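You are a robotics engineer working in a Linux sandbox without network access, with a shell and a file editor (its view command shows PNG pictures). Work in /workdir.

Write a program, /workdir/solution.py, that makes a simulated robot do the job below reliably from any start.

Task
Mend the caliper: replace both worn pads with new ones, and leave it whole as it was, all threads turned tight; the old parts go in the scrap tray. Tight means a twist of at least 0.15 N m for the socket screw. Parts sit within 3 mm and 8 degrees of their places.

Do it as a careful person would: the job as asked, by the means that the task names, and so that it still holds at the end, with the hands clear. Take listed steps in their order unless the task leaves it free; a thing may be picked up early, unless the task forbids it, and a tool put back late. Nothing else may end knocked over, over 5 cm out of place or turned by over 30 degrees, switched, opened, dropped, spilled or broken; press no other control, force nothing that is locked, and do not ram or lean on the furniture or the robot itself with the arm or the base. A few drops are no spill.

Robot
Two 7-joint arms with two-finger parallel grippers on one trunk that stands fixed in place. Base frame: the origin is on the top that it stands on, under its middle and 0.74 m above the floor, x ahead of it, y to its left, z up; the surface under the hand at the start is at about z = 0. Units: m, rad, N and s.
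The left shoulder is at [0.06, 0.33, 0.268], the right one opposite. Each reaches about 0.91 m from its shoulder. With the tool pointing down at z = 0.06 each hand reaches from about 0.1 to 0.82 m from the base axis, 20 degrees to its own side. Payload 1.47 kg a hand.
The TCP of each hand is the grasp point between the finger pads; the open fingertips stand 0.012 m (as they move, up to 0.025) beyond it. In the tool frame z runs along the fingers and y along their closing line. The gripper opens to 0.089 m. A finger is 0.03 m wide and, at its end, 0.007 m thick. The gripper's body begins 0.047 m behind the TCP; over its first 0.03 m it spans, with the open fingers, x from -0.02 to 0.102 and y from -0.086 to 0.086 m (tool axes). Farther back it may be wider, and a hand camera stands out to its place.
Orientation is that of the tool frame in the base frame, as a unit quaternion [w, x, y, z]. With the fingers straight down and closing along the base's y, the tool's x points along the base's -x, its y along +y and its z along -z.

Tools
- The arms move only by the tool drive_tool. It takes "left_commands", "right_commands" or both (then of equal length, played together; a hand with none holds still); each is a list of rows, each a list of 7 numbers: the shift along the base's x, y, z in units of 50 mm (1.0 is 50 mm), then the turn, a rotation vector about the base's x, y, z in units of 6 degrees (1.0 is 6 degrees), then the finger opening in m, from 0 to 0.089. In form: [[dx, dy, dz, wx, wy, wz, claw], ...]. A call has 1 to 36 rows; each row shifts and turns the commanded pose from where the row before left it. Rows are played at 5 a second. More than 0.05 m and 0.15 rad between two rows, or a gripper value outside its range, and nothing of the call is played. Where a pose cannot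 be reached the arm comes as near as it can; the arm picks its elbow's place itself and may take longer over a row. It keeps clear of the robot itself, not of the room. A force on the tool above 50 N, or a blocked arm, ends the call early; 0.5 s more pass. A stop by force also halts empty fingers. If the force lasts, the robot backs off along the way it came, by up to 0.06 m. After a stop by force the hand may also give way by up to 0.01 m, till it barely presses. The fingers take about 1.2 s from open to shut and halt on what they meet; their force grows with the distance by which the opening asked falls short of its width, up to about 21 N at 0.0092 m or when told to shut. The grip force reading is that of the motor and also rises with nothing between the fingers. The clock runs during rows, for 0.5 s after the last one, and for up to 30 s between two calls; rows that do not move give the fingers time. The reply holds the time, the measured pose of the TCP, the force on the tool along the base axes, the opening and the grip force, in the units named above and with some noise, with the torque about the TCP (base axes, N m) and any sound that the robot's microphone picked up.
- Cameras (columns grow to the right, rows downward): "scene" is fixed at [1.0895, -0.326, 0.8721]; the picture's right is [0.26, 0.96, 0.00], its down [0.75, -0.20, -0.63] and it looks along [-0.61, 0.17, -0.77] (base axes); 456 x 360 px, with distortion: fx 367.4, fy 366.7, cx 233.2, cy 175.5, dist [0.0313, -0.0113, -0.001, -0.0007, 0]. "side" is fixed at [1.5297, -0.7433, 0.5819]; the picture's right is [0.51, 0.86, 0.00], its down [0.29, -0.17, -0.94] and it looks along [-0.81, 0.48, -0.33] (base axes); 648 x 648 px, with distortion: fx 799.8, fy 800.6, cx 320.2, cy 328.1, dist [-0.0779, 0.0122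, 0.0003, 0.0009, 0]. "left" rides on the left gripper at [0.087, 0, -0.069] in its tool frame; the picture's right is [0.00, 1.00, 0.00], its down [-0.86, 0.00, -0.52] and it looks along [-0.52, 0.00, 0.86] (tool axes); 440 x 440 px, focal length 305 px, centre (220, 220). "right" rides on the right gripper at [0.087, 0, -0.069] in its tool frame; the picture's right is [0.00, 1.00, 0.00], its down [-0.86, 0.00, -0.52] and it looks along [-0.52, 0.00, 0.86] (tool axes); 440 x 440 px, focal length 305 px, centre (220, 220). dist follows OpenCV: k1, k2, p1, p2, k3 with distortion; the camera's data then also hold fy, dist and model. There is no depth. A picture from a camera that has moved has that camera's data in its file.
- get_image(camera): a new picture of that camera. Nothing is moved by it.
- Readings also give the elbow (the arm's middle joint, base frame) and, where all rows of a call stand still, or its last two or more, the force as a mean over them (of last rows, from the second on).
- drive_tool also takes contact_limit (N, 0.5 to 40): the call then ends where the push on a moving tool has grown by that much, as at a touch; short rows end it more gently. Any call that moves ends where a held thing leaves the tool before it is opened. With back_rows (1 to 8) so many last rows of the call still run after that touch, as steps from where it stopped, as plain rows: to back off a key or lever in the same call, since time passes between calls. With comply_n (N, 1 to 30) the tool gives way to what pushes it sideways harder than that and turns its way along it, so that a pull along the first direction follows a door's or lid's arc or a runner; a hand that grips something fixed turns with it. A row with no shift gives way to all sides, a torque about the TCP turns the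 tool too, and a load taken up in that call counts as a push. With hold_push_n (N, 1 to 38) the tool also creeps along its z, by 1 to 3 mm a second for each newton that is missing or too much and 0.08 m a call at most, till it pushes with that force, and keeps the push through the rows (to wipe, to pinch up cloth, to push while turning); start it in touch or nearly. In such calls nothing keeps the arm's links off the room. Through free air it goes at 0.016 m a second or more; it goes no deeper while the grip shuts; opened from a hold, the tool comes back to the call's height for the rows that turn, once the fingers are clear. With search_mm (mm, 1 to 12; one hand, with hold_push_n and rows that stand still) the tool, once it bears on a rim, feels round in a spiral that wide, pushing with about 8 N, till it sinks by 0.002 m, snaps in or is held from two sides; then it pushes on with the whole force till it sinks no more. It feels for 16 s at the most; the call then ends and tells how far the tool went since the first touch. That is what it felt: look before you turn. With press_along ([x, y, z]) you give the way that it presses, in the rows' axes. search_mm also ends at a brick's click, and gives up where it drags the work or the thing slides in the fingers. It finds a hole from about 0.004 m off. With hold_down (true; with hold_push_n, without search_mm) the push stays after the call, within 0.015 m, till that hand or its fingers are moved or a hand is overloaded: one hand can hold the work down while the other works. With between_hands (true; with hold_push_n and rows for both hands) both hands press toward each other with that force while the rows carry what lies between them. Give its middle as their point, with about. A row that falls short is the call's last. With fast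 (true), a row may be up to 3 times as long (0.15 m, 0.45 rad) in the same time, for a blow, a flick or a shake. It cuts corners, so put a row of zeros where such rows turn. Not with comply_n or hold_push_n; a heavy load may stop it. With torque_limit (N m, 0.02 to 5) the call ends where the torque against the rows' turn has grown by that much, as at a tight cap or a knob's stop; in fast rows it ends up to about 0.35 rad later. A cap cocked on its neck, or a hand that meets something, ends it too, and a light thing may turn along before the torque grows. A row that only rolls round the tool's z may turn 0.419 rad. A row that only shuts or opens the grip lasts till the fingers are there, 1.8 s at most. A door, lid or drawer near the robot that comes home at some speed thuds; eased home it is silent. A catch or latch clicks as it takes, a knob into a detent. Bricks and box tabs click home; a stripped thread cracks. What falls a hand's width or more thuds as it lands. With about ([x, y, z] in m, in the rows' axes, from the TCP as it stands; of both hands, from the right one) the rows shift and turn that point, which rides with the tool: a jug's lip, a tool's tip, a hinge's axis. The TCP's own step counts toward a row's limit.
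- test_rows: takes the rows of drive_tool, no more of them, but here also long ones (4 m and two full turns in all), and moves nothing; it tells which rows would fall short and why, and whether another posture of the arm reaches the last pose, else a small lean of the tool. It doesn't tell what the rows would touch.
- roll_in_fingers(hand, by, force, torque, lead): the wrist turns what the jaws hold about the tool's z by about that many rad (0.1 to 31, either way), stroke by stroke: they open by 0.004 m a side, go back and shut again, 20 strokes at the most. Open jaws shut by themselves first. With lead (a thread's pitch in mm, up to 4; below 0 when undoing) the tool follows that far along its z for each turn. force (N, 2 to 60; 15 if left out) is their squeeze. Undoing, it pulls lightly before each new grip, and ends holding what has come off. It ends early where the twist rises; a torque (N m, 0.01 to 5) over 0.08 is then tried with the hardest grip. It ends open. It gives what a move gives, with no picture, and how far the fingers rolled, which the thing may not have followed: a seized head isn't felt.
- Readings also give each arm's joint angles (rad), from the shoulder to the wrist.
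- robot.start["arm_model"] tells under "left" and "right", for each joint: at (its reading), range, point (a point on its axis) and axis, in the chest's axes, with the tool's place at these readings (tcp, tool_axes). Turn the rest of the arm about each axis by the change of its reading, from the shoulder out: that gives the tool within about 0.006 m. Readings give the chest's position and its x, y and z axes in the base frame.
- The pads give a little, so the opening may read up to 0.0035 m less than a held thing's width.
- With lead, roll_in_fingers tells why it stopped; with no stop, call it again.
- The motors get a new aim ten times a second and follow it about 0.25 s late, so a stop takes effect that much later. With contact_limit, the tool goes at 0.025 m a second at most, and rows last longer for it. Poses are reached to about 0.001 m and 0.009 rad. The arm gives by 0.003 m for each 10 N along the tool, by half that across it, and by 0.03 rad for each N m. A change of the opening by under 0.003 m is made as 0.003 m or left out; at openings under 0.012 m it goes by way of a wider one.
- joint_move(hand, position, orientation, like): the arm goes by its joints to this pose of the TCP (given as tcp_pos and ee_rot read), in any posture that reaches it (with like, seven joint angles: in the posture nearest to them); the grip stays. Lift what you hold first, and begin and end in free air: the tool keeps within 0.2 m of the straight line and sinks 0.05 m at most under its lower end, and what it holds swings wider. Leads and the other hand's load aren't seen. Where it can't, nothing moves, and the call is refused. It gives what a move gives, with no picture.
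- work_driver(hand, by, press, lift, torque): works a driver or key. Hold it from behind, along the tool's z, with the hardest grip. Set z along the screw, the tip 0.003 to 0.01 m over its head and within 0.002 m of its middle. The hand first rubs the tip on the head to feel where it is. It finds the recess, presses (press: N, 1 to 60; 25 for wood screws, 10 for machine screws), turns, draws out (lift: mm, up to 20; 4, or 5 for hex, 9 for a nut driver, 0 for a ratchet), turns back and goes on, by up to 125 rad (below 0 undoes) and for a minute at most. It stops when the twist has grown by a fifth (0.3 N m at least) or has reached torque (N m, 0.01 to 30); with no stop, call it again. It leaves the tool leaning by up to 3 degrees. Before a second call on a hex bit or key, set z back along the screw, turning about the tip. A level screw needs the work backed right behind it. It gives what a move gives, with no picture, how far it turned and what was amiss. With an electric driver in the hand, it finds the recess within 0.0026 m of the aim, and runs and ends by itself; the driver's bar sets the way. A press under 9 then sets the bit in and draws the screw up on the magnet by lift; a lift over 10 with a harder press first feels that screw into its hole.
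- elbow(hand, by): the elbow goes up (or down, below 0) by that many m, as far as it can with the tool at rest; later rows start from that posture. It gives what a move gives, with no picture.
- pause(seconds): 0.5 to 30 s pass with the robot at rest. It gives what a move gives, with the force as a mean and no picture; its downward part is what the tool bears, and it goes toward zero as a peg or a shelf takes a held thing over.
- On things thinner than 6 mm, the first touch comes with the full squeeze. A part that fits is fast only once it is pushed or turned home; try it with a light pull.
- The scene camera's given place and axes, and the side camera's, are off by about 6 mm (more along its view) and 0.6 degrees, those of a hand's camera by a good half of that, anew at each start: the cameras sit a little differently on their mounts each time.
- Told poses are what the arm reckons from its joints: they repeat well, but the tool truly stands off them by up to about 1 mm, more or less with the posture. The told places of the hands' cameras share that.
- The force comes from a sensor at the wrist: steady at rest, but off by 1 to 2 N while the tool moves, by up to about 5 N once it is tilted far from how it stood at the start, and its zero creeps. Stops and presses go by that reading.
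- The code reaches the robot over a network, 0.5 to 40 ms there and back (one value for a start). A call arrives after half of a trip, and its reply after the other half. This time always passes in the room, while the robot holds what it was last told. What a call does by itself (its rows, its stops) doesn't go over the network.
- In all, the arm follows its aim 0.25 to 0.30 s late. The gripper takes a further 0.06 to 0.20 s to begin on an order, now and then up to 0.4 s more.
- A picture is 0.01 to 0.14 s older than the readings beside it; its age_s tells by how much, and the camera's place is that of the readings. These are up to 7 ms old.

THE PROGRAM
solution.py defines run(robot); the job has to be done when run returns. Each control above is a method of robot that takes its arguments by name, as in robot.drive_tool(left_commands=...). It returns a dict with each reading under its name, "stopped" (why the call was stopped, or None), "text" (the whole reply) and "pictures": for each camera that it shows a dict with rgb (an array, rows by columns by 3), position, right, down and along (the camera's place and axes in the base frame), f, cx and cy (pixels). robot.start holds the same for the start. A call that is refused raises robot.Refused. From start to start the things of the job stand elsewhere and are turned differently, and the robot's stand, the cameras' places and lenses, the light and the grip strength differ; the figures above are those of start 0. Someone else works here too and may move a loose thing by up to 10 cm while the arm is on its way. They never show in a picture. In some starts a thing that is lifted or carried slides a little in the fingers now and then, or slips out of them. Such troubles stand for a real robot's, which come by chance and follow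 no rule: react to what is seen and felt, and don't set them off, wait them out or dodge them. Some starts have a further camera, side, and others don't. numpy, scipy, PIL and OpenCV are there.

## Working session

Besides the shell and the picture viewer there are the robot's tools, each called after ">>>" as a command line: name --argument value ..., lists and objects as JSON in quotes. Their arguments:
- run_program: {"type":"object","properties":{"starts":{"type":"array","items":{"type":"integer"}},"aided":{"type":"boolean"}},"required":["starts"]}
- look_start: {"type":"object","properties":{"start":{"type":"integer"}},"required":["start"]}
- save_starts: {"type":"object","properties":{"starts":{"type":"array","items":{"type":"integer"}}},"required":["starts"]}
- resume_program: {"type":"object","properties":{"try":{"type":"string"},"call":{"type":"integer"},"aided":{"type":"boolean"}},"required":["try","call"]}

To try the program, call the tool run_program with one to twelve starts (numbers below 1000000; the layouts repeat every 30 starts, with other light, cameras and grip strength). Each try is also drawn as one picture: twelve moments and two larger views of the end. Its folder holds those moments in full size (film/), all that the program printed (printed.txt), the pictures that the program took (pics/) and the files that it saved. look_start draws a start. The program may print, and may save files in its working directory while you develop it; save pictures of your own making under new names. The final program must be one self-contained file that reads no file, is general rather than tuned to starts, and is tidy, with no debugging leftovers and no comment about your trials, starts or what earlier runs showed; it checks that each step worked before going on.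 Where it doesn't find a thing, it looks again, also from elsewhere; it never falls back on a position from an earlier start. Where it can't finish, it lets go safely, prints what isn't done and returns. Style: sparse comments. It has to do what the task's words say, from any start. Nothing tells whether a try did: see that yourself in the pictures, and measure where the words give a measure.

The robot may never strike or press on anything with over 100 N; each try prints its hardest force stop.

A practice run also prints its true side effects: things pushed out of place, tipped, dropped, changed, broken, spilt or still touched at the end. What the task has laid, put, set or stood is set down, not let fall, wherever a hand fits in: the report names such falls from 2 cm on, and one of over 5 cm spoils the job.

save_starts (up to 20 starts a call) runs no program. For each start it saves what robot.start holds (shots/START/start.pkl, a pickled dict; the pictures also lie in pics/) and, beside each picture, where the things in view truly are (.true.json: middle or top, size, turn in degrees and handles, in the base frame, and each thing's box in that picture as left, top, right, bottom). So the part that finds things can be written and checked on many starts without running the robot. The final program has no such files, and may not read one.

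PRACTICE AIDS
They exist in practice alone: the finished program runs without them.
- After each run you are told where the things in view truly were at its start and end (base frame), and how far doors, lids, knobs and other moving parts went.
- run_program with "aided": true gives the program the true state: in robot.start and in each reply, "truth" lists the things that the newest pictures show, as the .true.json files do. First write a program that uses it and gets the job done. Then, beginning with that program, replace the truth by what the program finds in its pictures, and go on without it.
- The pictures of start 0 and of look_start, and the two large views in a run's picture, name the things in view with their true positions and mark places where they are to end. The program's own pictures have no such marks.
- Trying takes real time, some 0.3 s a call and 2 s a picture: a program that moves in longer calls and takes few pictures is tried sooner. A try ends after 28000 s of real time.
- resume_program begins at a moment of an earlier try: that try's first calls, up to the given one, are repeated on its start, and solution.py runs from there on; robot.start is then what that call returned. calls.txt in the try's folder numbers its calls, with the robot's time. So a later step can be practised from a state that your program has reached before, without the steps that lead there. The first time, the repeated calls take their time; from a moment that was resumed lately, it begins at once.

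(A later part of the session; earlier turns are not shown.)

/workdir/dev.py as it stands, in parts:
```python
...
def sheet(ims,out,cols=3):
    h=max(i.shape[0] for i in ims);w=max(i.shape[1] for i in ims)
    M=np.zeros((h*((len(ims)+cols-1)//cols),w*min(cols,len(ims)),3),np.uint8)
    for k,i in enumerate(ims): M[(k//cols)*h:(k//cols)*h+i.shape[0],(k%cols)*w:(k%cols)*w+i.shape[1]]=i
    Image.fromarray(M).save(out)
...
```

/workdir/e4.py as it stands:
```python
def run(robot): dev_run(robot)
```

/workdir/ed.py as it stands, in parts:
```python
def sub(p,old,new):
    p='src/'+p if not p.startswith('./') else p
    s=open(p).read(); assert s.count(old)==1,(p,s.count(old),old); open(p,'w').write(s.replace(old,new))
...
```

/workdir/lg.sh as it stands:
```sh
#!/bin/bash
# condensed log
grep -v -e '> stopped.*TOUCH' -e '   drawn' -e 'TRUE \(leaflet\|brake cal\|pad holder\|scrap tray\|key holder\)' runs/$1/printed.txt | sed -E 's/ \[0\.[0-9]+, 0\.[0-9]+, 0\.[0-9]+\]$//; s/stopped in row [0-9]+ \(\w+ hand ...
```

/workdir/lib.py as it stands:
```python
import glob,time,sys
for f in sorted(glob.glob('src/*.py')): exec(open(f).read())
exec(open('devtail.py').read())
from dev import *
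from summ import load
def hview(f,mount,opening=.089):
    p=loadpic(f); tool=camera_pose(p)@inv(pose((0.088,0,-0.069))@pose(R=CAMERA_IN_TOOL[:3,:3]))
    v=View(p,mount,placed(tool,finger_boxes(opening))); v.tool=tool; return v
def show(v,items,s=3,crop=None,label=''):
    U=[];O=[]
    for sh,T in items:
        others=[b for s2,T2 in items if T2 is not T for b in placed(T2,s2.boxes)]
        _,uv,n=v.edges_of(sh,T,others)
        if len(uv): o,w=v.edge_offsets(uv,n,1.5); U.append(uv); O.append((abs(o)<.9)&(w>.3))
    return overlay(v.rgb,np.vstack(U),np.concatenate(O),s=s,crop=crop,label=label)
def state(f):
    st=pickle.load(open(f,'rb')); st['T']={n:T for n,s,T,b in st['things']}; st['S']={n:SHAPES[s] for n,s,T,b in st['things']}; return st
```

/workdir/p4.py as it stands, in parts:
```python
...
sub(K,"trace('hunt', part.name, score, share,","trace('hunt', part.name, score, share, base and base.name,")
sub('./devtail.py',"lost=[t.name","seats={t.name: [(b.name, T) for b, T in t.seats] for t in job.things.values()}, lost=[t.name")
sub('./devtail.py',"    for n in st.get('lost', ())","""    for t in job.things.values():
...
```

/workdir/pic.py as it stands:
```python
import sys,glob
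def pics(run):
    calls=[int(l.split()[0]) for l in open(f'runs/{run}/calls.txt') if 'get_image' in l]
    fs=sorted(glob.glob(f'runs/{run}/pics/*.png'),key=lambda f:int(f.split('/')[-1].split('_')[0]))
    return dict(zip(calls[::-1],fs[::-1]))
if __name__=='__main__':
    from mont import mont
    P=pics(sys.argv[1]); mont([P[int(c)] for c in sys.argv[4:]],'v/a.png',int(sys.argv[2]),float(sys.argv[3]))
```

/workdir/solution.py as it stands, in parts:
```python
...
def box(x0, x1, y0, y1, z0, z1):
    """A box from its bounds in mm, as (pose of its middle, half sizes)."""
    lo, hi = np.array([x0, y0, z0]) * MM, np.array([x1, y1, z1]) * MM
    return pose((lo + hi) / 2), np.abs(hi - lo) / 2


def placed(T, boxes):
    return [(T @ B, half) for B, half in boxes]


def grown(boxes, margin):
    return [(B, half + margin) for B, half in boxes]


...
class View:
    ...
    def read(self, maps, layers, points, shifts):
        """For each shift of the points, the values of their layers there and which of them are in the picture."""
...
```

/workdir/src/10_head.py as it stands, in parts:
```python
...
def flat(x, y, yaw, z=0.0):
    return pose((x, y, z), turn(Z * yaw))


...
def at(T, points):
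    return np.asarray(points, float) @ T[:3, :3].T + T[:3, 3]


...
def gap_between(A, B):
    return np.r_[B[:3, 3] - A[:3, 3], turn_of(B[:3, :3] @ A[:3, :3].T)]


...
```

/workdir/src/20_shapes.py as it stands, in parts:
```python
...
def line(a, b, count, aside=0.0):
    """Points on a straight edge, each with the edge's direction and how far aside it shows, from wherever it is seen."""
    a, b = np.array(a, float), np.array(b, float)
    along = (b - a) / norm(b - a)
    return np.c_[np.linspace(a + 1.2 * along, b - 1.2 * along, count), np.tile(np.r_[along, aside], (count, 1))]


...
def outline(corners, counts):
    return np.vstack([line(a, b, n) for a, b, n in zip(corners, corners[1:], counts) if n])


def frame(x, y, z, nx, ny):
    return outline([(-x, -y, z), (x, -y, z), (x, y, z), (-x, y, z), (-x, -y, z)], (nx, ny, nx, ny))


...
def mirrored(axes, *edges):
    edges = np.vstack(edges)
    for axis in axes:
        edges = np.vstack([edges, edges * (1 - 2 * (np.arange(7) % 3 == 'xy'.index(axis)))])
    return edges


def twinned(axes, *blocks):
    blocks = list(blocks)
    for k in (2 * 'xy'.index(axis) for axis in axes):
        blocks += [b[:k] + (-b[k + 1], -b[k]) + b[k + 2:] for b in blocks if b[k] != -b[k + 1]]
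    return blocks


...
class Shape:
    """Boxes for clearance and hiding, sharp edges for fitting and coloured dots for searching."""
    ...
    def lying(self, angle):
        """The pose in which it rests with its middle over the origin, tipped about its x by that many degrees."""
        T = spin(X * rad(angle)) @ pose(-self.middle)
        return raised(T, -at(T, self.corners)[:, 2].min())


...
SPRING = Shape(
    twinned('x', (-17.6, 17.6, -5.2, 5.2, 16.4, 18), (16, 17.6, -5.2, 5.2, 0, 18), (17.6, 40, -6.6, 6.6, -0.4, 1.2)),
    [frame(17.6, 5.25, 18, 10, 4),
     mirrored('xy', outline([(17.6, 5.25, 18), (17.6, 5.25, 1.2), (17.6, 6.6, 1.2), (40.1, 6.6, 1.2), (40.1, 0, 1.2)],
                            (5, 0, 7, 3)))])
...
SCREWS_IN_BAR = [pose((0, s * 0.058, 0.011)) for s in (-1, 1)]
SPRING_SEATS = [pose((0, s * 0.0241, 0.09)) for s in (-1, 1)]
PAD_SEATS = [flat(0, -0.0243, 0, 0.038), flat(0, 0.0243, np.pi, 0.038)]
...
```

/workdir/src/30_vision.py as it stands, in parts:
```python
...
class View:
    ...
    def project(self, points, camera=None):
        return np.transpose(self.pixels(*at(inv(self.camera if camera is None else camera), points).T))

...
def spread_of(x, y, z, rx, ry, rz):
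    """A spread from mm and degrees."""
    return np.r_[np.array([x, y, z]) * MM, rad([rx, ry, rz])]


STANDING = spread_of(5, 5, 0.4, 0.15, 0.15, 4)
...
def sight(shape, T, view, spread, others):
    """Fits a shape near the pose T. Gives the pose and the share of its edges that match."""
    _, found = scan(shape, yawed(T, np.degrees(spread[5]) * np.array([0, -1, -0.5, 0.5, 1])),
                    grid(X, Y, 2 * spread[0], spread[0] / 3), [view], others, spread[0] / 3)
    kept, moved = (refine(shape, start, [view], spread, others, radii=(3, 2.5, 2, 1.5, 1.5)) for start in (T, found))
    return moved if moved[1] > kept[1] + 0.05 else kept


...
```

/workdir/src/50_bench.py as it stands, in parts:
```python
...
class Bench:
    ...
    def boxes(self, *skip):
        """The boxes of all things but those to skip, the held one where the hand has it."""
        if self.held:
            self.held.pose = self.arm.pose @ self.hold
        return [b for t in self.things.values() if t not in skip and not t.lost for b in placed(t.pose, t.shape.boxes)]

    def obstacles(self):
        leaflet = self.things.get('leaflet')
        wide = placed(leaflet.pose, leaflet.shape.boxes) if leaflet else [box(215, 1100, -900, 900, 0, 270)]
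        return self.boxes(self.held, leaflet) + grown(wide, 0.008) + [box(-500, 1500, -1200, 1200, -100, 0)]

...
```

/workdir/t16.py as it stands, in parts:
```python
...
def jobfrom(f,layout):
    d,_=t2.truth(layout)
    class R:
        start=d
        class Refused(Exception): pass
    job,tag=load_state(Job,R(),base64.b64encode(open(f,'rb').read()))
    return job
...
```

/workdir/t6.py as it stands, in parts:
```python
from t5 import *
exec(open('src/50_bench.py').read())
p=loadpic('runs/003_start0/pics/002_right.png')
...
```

View /workdir/v/a.png

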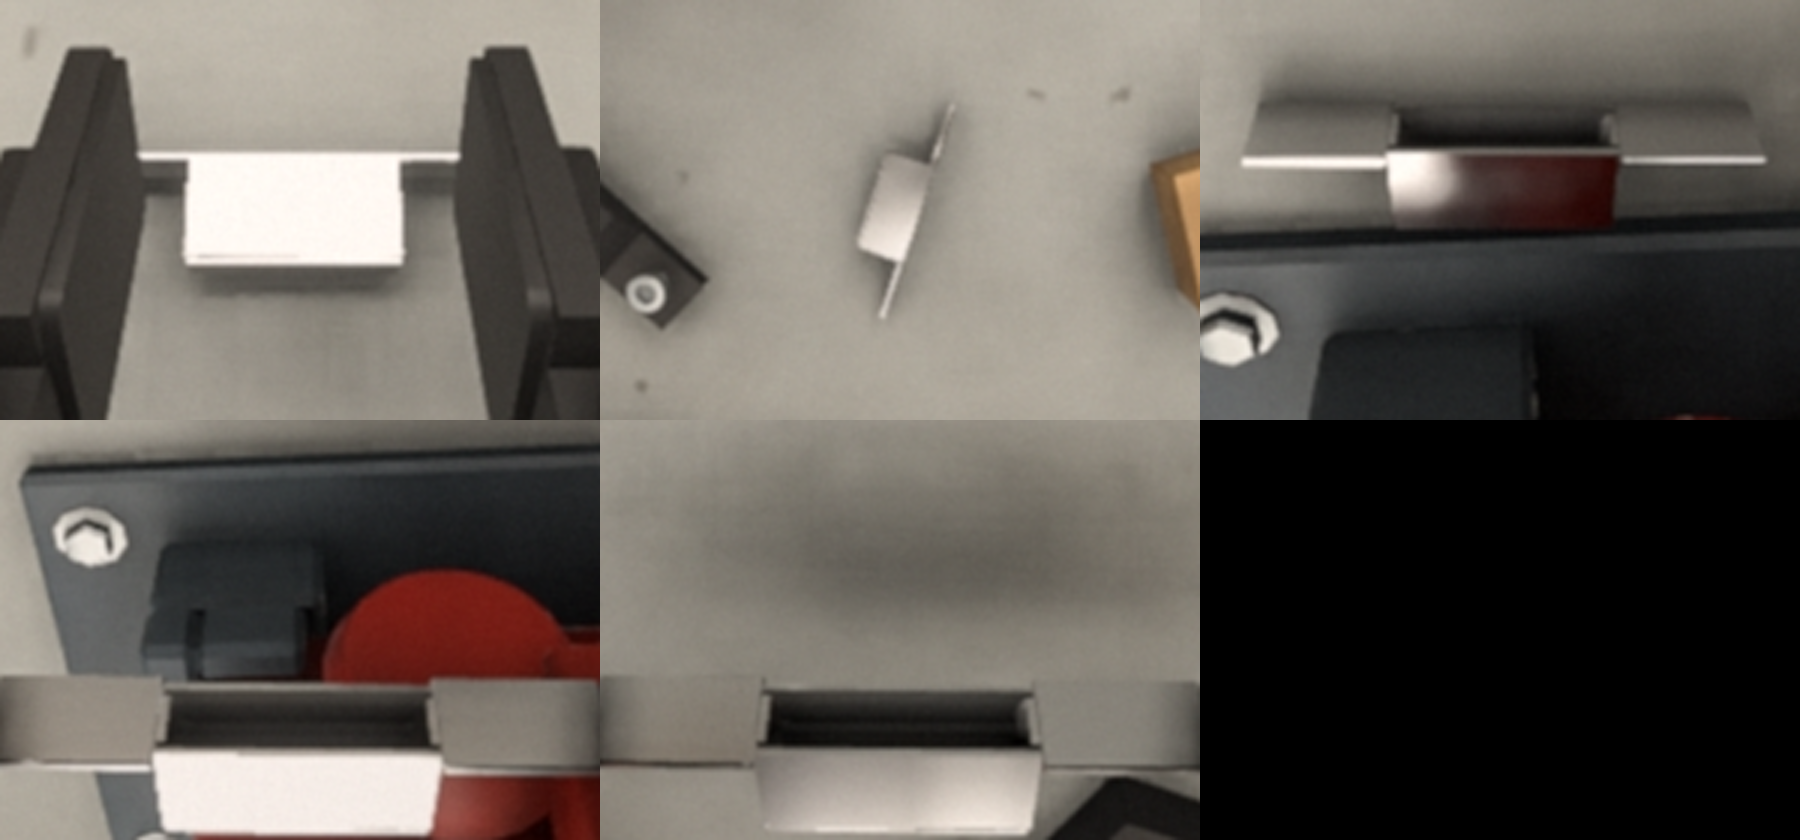

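```bash
cd /workdir && cat t16.py | head -30; ls runs; ls runs/021_start111/*.pkl; ./lg.sh 021_start111 | grep -i 'spring' | head -60
```

```text
from lib import *
import t2
def jobfrom(f,layout):
    d,_=t2.truth(layout)
    class R:
        start=d
        class Refused(Exception): pass
    job,tag=load_state(Job,R(),base64.b64encode(open(f,'rb').read()))
    return job
def why(job,T,g):
    arm=job.arm
    low=arm.posture(T)
    if low is None: return 'noIK %.3f'%norm(at(T,-0.247*Z)-arm.shoulder)
    high=arm.posture(raised(T,HOVER),low)
    if high is None: return 'noIKhigh %.3f'%norm(at(raised(T,HOVER),-0.247*Z)-arm.shoulder)
    hands=np.vstack([balls_at(raised(T,h),hand_balls(g.claw)) for h in (0,.008,.02,.045,HOVER)])
    links=np.vstack([arm.link_balls(j)[1] for j in (low,high)])
    r=[]
    for n,bs in [(t.name,grown(placed(t.pose,t.shape.boxes),.008*(t.name=='leaflet'))) for t in job.things.values()]+[('robot',ROBOT[:3])]:
        for w,b in (('hand',hands),('link',links)):
            c=clearance(b,bs)
            if c<0: r.append('%s/%s %.1f'%(n,w,c*1000))
    if clearance(hands,ROBOT[3:])<0: r.append('base')
    return ' '.join(r) or 'ok j4=%.2f'%high[3]
if __name__=='__main__':
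    job=jobfrom(sys.argv[1],int(sys.argv[2]))
    p=job.things['new pad 1']; c=job.things['caliper']; start=p.pose
    for g in GRIPS[p.shape]:
        p.pose=start; a=why(job,p.pose@g.tool,g); out=[]
        if a[:2]=='ok':
003_start0
004_start0
005_start0
006_start0
007_start0
007_start3
008_start0
009_start0
010_start0
011_start0
012_start0
013_start0
014_start0
015_start0
016_start0
017_start0
018_start31
018_start32
018_start34
018_start55
019_start61
019_start62
019_start65
019_start68
019_start73
019_start76
019_start80
019_start81
019_start82
019_start88
019_start89
020_start104
020_start62
020_start67
020_start68
020_start73
020_start76
020_start80
020_start81
020_start88
020_start89
021_start111
021_start112
022_start112
023_start112
024_start112
025_start112
026_start111
runs/021_start111/state_022.pkl
runs/021_start111/state_074.pkl
runs/021_start111/state_116.pkl
runs/021_start111/state_123.pkl
runs/021_start111/state_141.pkl
runs/021_start111/state_156.pkl
runs/021_start111/state_169.pkl
runs/021_start111/state_186.pkl
runs/021_start111/state_247.pkl
runs/021_start111/state_275.pkl
runs/021_start111/state_292.pkl
runs/021_start111/state_313.pkl
runs/021_start111/state_328.pkl
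runs/021_start111/state_349.pkl
runs/021_start111/state_406.pkl
runs/021_start111/state_449.pkl
runs/021_start111/state_456.pkl
[22 26s] spring 1 [0.3001 0.4069 0.09 ] 45.0507
[22 26s] spring 2 [0.266 0.4409 0.09 ] 45.0507
[141 284s] ===== 4 take off spring 1
[141 284s] take spring 1 0.035 [ 0. 0.34 -0.94] [0.4428 0.3844 0.0004]
[144 287s] inspect spring 1 0.6627 [ 0.1 -0. 0.2 4.9 4. -5.4]
[152 297s] gauge spring 1 0.7843 [-0.2 -0. 0.6 2. 16.8 -1.6] 0.0356 False
[154 303s] lowered spring 1 -0.001 Tc [ 0. -0.4 0.2] [ 0.4 -0.3 -1. -0.4 -3.3 1.8]
[156 306s] ===== 5 take off spring 2
[156 306s] take spring 2 0.035 [ 0. 0. -1.] [0.403 0.5645 0.0004]
[158 308s] inspect spring 2 0.8736 [ 0.1 -0.1 0.5 11.7 9.9 0.7]
[165 318s] gauge spring 2 0.7317 [ 0.3 -0.2 -0.5 0.7 -9.3 -4.2] 0.0356 False
[167 324s] lowered spring 2 -0.0005 Tc [ 0. -0.8 0.4] [ 0.6 0.6 -0.5 -0.1 -1. 2.1]
[292 504s] ===== 10 fit spring 1
[292 504s] take spring 1 0.035 [ 0. 0.34 -0.94] [0.3006 0.4075 0.0897]
[295 509s] locate spring 1 0.8372 [-0.5 0.7 -0.2 1.1 0.3 5.7]
[297 510s] locate spring 1 0.8214 [ 0.1 -0.2 0.1 0.4 1.5 -3.3]
[304 520s] gauge spring 1 0.8627 [ 0.1 0.1 0.5 3.5 3.7 -1.3] 0.0356 False
[310 531s] lowered spring 1 -0.0003 Tc [-0.1 0. 0.1] [ 0.7 0.4 -0.3 -0.3 -1.6 -0.6]
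[313 533s] inspect spring 1 0.7059 [-0.1 -0.3 0.3 15.9 17.4 5.9]
[313 533s] fitted spring 1 [ 0.5 -0.4 0.1 22.2 0. 5.3]
[313 533s] ===== 11 fit spring 2
[313 533s] take spring 2 0.035 [ 0. 0. -1.] [0.2661 0.4413 0.0898]
[315 535s] locate spring 2 0.8161 [-0.1 -0.7 -0.1 -0.1 -0.2 3. ]
[317 536s] locate spring 2 0.8095 [-0. 0.1 -0.1 -0.2 -0. 0.1]
[323 545s] gauge spring 2 0.7805 [ 0.2 -0.2 -0.2 -2.2 -4.5 0.8] 0.0356 False
[325 552s] lowered spring 2 0.0003 Tc [ 0. -0.4 0.2] [ 0.4 0.2 0.3 1. -0.4 -1.9]
[328 554s] inspect spring 2 0.8837 [-0. 0.6 0.3 13.2 12.5 1.9]
[328 554s] fitted spring 2 [ 0.9 0.4 0.6 18.6 -1.5 0. ]
```

```bash
cd /workdir && cat > t23.py <<'E'
from t16 import *
from pic import pics
def mk(kind):
    blocks=twinned('x', (-17.6, 17.6, -5.2, 5.2, 0, 18), (17.6, 40, -6.6, 6.6, -0.4, 1.2))
    e=[frame(17.6, 5.25, 18, 10, 4),
     mirrored('xy', outline([(17.6, 5.25, 18), (17.6, 5.25, 1.2), (17.6, 6.6, 1.2), (40.1, 6.6, 1.2), (40.1, 0, 1.2)],(5, 0, 7, 3)))]
    if kind>1: e.append(mirrored('y',line((-17,5.25,0),(17,5.25,0),8)))
    return Shape(blocks,e)
shapes=[SPRING,mk(1),mk(2)]
P=pics('021_start111'); ims=[]
def test(job,c,name,T,op,spread=STANDING):
    v=hview(P[c],job.arm.mount,op); others=job.boxes(job.things[name])
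    out=[sight(s,T,v,spread,others) for s in shapes]
    print(c,name,[round(o[1],2) for o in out],[np.round(gap_between(out[0][0],o[0])*1000,1).tolist() for o in out[1:]])
    u=v.project(at(out[2][0],SPRING.middle)); ims.append(show(v,[(shapes[2],out[2][0])],3,(u[0]-80,u[1]-60,u[0]+80,u[1]+60),str(c)))
job=jobfrom('runs/021_start111/state_141.pkl',21)
sp=spread_of(1.2, 1.2, 0.5, 1, 0.5, 1)
test(job,144,'spring 1',job.things['spring 1'].pose,.044,sp); test(job,158,'spring 2',job.things['spring 2'].pose,.044,sp)
job=jobfrom('runs/021_start111/state_292.pkl',21)
for c,n in ((295,1),(297,1),(315,2),(317,2)): test(job,c,f'spring {n}',job.things[f'spring {n}'].pose,.044)
job=jobfrom('runs/021_start111/state_328.pkl',21)
for c,n in ((313,1),(328,2)): test(job,c,f'spring {n}',job.things[f'spring {n}'].pose,.044,sp)
P=pics('026_start111'); job=jobfrom('runs/026_start111/state_169.pkl',21)
T=flat(.4811,.3828,np.arctan2(-.74,.67))@SPRING.lying(90)
for c in (318,321,324,327): test(job,c,'spring 1',T,.044)
sheet(ims,'v/a.png',4)
E
python3 t23.py
```

```text
144 spring 1 [np.float64(0.71), np.float64(0.71), np.float64(0.71)] [[0.0, 0.0, 0.0, 0.0, 0.0, 0.0], [0.1, -0.1, 0.0, -1.9, -1.2, 1.8]]
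158 spring 2 [np.float64(0.86), np.float64(0.86), np.float64(0.86)] [[0.0, 0.0, 0.0, 0.0, 0.0, 0.0], [0.1, -0.1, 0.1, -4.1, -4.4, -2.5]]
295 spring 1 [np.float64(0.84), np.float64(0.84), np.float64(0.85)] [[0.0, 0.0, 0.0, 0.0, 0.0, 0.0], [0.0, -0.1, 0.0, 0.0, -0.0, 0.2]]
297 spring 1 [np.float64(0.82), np.float64(0.82), np.float64(0.84)] [[0.0, 0.0, 0.0, 0.0, 0.0, 0.0], [-0.0, 0.0, -0.0, 0.0, -0.0, -0.1]]
315 spring 2 [np.float64(0.82), np.float64(0.82), np.float64(0.83)] [[0.0, 0.0, 0.0, 0.0, 0.0, 0.0], [-0.0, -0.0, -0.0, -0.1, 0.0, -0.0]]
317 spring 2 [np.float64(0.81), np.float64(0.81), np.float64(0.77)] [[0.0, 0.0, 0.0, 0.0, 0.0, 0.0], [-0.1, -0.1, -0.1, 0.0, -0.0, 0.9]]
313 spring 1 [np.float64(0.74), np.float64(0.74), np.float64(0.77)] [[0.0, 0.0, 0.0, 0.0, 0.0, 0.0], [0.0, 0.0, 0.0, 0.1, -0.1, -0.4]]
328 spring 2 [np.float64(0.9), np.float64(0.9), np.float64(0.86)] [[0.0, 0.0, 0.0, 0.0, 0.0, 0.0], [-0.0, 0.0, -0.0, 0.4, -0.6, -0.4]]
318 spring 1 [np.float64(0.53), np.float64(0.53), np.float64(0.49)] [[0.0, 0.0, 0.0, 0.0, 0.0, 0.0], [-0.2, -0.0, -0.0, -0.0, 0.1, 3.6]]
321 spring 1 [np.float64(0.84), np.float64(0.84), np.float64(0.83)] [[0.0, 0.0, 0.0, 0.0, 0.0, 0.0], [-0.0, -0.0, -0.0, 0.0, -0.0, 2.4]]
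324 spring 1 [np.float64(0.48), np.float64(0.48), np.float64(0.53)] [[0.0, 0.0, 0.0, 0.0, 0.0, 0.0], [0.2, -0.1, 0.0, 0.1, -0.1, -6.6]]
327 spring 1 [np.float64(0.8), np.float64(0.8), np.float64(0.77)] [[0.0, 0.0, 0.0, 0.0, 0.0, 0.0], [0.1, 0.1, 0.0, -0.1, 0.1, 0.7]]
```

View /workdir/v/a.png

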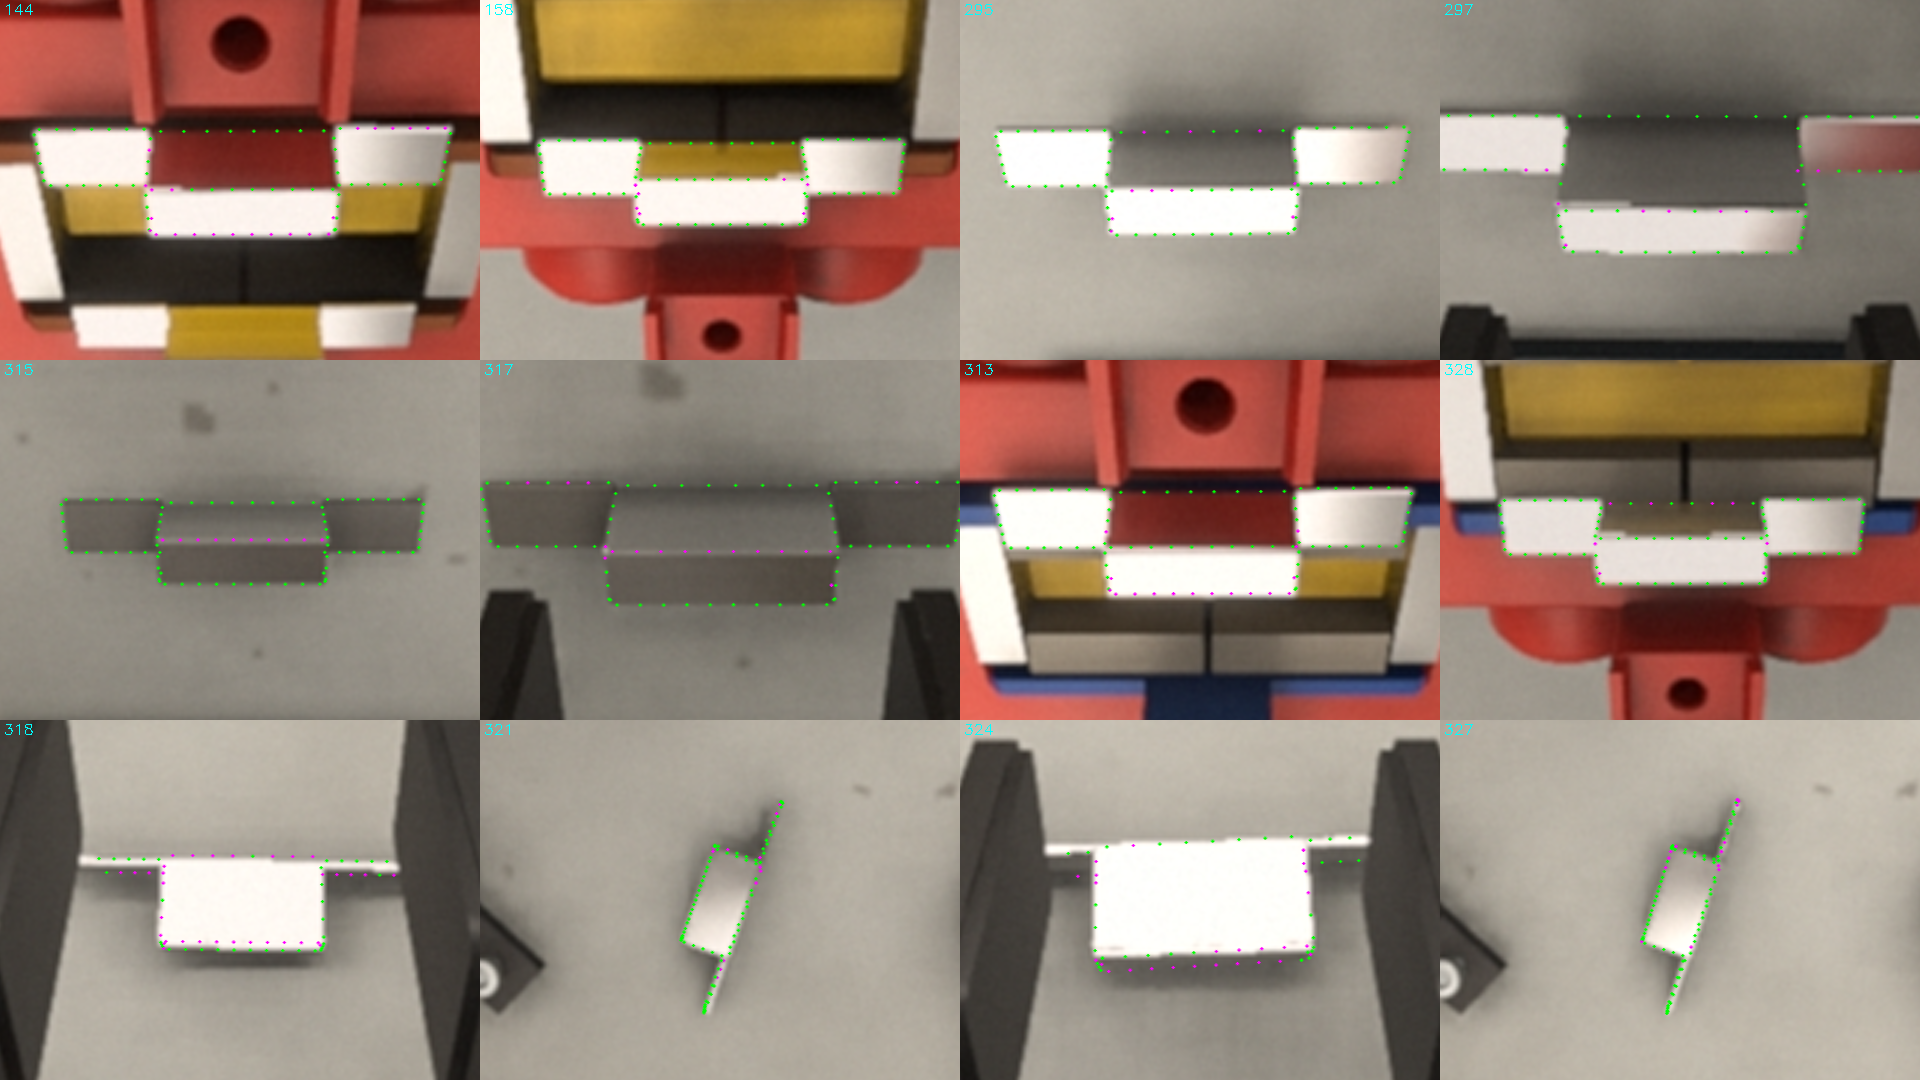

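```bash
cd /workdir && cat > p14.py <<'E'
from ed import *
sub('src/20_shapes.py',"""    twinned('x', (-17.6, 17.6, -5.2, 5.2, 16.4, 18), (16, 17.6, -5.2, 5.2, 0, 18), (17.6, 40, -6.6, 6.6, -0.4, 1.2)),
    [frame(17.6, 5.25, 18, 10, 4),
""","""    twinned('x', (-17.6, 17.6, -5.2, 5.2, 0, 18), (17.6, 40, -6.6, 6.6, -0.4, 1.2)),
    [frame(17.6, 5.25, 18, 10, 4), mirrored('y', line((-17, 5.25, 0), (17, 5.25, 0), 6)),
""")
sub('src/20_shapes.py',"""SPRING_SEATS =""","""LOOSE_HEADS = [box(*b) for b in twinned('y', (-8, 8, 50, 66, 11, 30))]
SPRING_SEATS =""")
sub('src/50_bench.py',"""        leaflet = self.things.get('leaflet')
""","""        leaflet, bar = self.things.get('leaflet'), self.things.get('bar')
""")
sub('src/50_bench.py',"""        return self.boxes(self.held, leaflet) + grown(wide, 0.008) + [box(-500, 1500, -1200, 1200, -100, 0)]""",
"""        heads = placed(bar.pose, LOOSE_HEADS) if bar and bar is not self.held else []
        return self.boxes(self.held, leaflet) + grown(wide, 0.008) + heads + [box(-500, 1500, -1200, 1200, -100, 0)]""")
E
cat ed.py; python3 p14.py && time python3 mock.py 5 14 21 29 2>&1 | tail -12; python3 build.py final; python3 -m pyflakes solution.py 2>&1 | head; grep -n 'as trouble' solution.py
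```

```text
def sub(p,old,new):
    p='src/'+p if not p.startswith('./') else p
    s=open(p).read(); assert s.count(old)==1,(p,s.count(old),old); open(p,'w').write(s.replace(old,new))
def between(p,a,b,new):
    p='src/'+p; s=open(p).read(); i=s.index(a); j=s.index(b,i) if b else len(s); open(p,'w').write(s[:i]+new+s[j:])
1721 lines
python3.13: No module named pyflakes
1315:            except Trouble as trouble:
1693:            except (Trouble, self.robot.Refused) as trouble:
1716:        except (Trouble, robot.Refused) as trouble:Traceback (most recent call last):
  File "/workdir/p14.py", line 2, in <module>
    sub('src/20_shapes.py',"""    twinned('x', (-17.6, 17.6, -5.2, 5.2, 16.4, 18), (16, 17.6, -5.2, 5.2, 0, 18), (17.6, 40, -6.6, 6.6, -0.4, 1.2)),
    ~~~^^^^^^^^^^^^^^^^^^^^^^^^^^^^^^^^^^^^^^^^^^^^^^^^^^^^^^^^^^^^^^^^^^^^^^^^^^^^^^^^^^^^^^^^^^^^^^^^^^^^^^^^^^^^^^^^^^^^^^^^^^^^^^^^^^^^^^^^^^^^
        [frame(17.6, 5.25, 18, 10, 4),
        ^^^^^^^^^^^^^^^^^^^^^^^^^^^^^^
    ""","""    twinned('x', (-17.6, 17.6, -5.2, 5.2, 0, 18), (17.6, 40, -6.6, 6.6, -0.4, 1.2)),
    ^^^^^^^^^^^^^^^^^^^^^^^^^^^^^^^^^^^^^^^^^^^^^^^^^^^^^^^^^^^^^^^^^^^^^^^^^^^^^^^^^^^^^^^^^^^
        [frame(17.6, 5.25, 18, 10, 4), mirrored('y', line((-17, 5.25, 0), (17, 5.25, 0), 6)),
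        ^^^^^^^^^^^^^^^^^^^^^^^^^^^^^^^^^^^^^^^^^^^^^^^^^^^^^^^^^^^^^^^^^^^^^^^^^^^^^^^^^^^^^
    """)
    ^^^^
  File "/workdir/ed.py", line 3, in sub
    s=open(p).read(); assert s.count(old)==1,(p,s.count(old),old); open(p,'w').write(s.replace(old,new))
      ~~~~^^^
FileNotFoundError: [Errno 2] No such file or directory: 'src/src/20_shapes.py'
```

```bash
cd /workdir && sed -i "s#'src/#'#" p14.py && python3 p14.py && cat > build.py <<'E'
import sys,glob,base64,re
src=''.join(open(f).read() for f in sorted(glob.glob('src/*.py')))
if len(sys.argv)>1 and sys.argv[1]!='final':
    src+=open('devtail.py').read()
    if len(sys.argv)>2: src+='\nBLOB=%r\n'%base64.b64encode(open(sys.argv[2],'rb').read()).decode()
    src+=open(sys.argv[1]).read()
else:
    src=re.sub(r' as trouble:\n(\s*trace\()',r':\n\1',src)
    src=''.join(l for l in src.splitlines(True) if not re.match(r'\s*trace\(',l))
    assert 'trace' not in src
compile(src,'s','exec'); open('solution.py','w').write(src); print(src.count('\n'),'lines')
E
time python3 mock.py 5 14 21 29 2>&1 | tail -12; python3 build.py final;  grep -n 'as trouble' solution.py
```

```text
5 OK 8s cpu jointjump [ 1.   0.2 -0.8 -0.1 -0.3  0.   0.2]|key w18 lean20->20 tilt0|sweep 240|sweep 240|key w18 lean20->20 tilt0|bar w24 lean0->0 tilt0|spring1 w35 lean0->0 tilt0|spring2 w35 lean0->0 tilt0|wornpad1 w30 lean0->56 tilt56|wornpad2 w30 lean0->46 tilt46|newpad1 w30 lean0->0 tilt0|newpad2 w30 lean0->0 tilt0|spring1 w35 lean0->0 tilt0|spring2 w35 lean0->0 tilt0|bar w24 lean0->0 tilt0|key w18 lean20->20 tilt0|key w18 lean20->20 tilt0
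14 OK 15s cpu key w18 lean20->20 tilt0|sweep 120|sweep 240|key w18 lean20->20 tilt0|bar w24 lean0->0 tilt0|spring1 w35 lean0->0 tilt0|spring2 w35 lean0->0 tilt0|wornpad1 w30 lean0->46 tilt46|wornpad2 w30 lean0->36 tilt36|newpad1 w30 lean0->0 tilt0|newpad2 w5 lean0->0 tilt0|spring1 w35 lean0->0 tilt0|spring2 w35 lean0->0 tilt0|bar w24 lean0->0 tilt0|key w18 lean20->20 tilt0|key w18 lean20->20 tilt0
 (guessed holder 0.03)21 OK 9s cpu key w18 lean0->0 tilt0|sweep 300|sweep 300|key w18 lean0->0 tilt0|bar w24 lean0->0 tilt0|spring1 w35 lean0->0 tilt0|spring2 w35 lean0->0 tilt0|wornpad1 w30 lean10->36 tilt46|wornpad2 w30 lean10->46 tilt56|newpad1 w30 lean0->0 tilt0|newpad2 w30 lean0->0 tilt0|spring1 w35 lean0->0 tilt0|spring2 w35 lean0->0 tilt0|bar w24 lean0->0 tilt0|key w18 lean0->0 tilt0|key w18 lean0->0 tilt0
 (guessed tray 0.04)29 OK 12s cpu key w18 lean20->20 tilt0|sweep 120|sweep 240|key w18 lean20->20 tilt0|bar w24 lean0->0 tilt0|spring1 w35 lean0->0 tilt0|spring2 w35 lean0->0 tilt0|wornpad1 w30 lean0->46 tilt46|wornpad2 w30 lean0->36 tilt36|newpad1 w30 lean0->0 tilt0|newpad2 w30 lean10->10 tilt0|spring1 w35 lean0->0 tilt0|spring2 w35 lean0->0 tilt0|bar w24 lean0->0 tilt0|key w18 lean20->20 tilt0|key w18 lean20->20 tilt0
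1723 lines
1718:        except (Trouble, robot.Refused) as trouble:
real	0m44.899s
user	0m43.508s
sys	0m0.917s
```

>>> run_program --starts '[121]'

```text
start 121: the program ran to its end; ended at 1139 s after 699 calls; force stops 0; side effects: none; picture: runs/027_start121/film.png
truly, at the start (base frame, m): new brake pad middle [0.142, -0.235, 0.04], turned -45.0 degrees; pad spring middle [0.266, -0.441, 0.099], turned -45.0 degrees; new brake pad middle [0.176, -0.2, 0.04], turned -45.0 degrees; pad spring middle [0.3, -0.407, 0.099], turned -45.0 degrees; retaining bar middle [0.283, -0.424, 0.119], turned -45.0 degrees; socket screw middle [0.242, -0.465, 0.114], turned -45.0 degrees; socket screw middle [0.324, -0.383, 0.114], turned -45.0 degrees; worn pad middle [0.267, -0.44, 0.072], turned -45.0 degrees; worn pad middle [0.299, -0.408, 0.072], turned 135.0 degrees; scrap tray top [0.639, -0.56, 0.004], turned -58.0 degrees; hex key middle [0.183, -0.07, 0.054], turned 65.0 degrees; key holder middle [0.215, -0.085, 0.018], turned -25.0 degrees; leaflet middle [0.455, -0.269, 0.133], turned -44.0 degrees; pad holder middle [0.158, -0.219, 0.013], turned -45.0 degrees
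truly, at the end (base frame, m): new brake pad middle [0.269, -0.438, 0.072], turned -45.0 degrees; pad spring middle [0.265, -0.441, 0.099], turned -45.0 degrees; new brake pad middle [0.296, -0.411, 0.072], turned 135.0 degrees; pad spring middle [0.299, -0.407, 0.099], turned -45.0 degrees; retaining bar middle [0.282, -0.424, 0.119], turned -45.0 degrees; socket screw middle [0.241, -0.465, 0.114], turned -26.0 degrees; socket screw middle [0.323, -0.383, 0.114], turned -38.0 degrees; worn pad middle [0.614, -0.576, 0.009], turned -58.0 degrees; worn pad middle [0.67, -0.541, 0.009], turned 122.0 degrees; scrap tray top [0.639, -0.56, 0.004], turned -58.0 degrees; hex key middle [0.182, -0.079, 0.054], turned -112.0 degrees; key holder middle [0.217, -0.091, 0.018], turned -22.0 degrees; pad holder middle [0.158, -0.219, 0.013], turned -45.0 degrees; leaflet middle [0.455, -0.269, 0.133], turned -44.0 degrees; brake caliper middle [0.282, -0.424, 0.072], turned -45.0 degrees
Both pads are replaced and both screws are tight.
```

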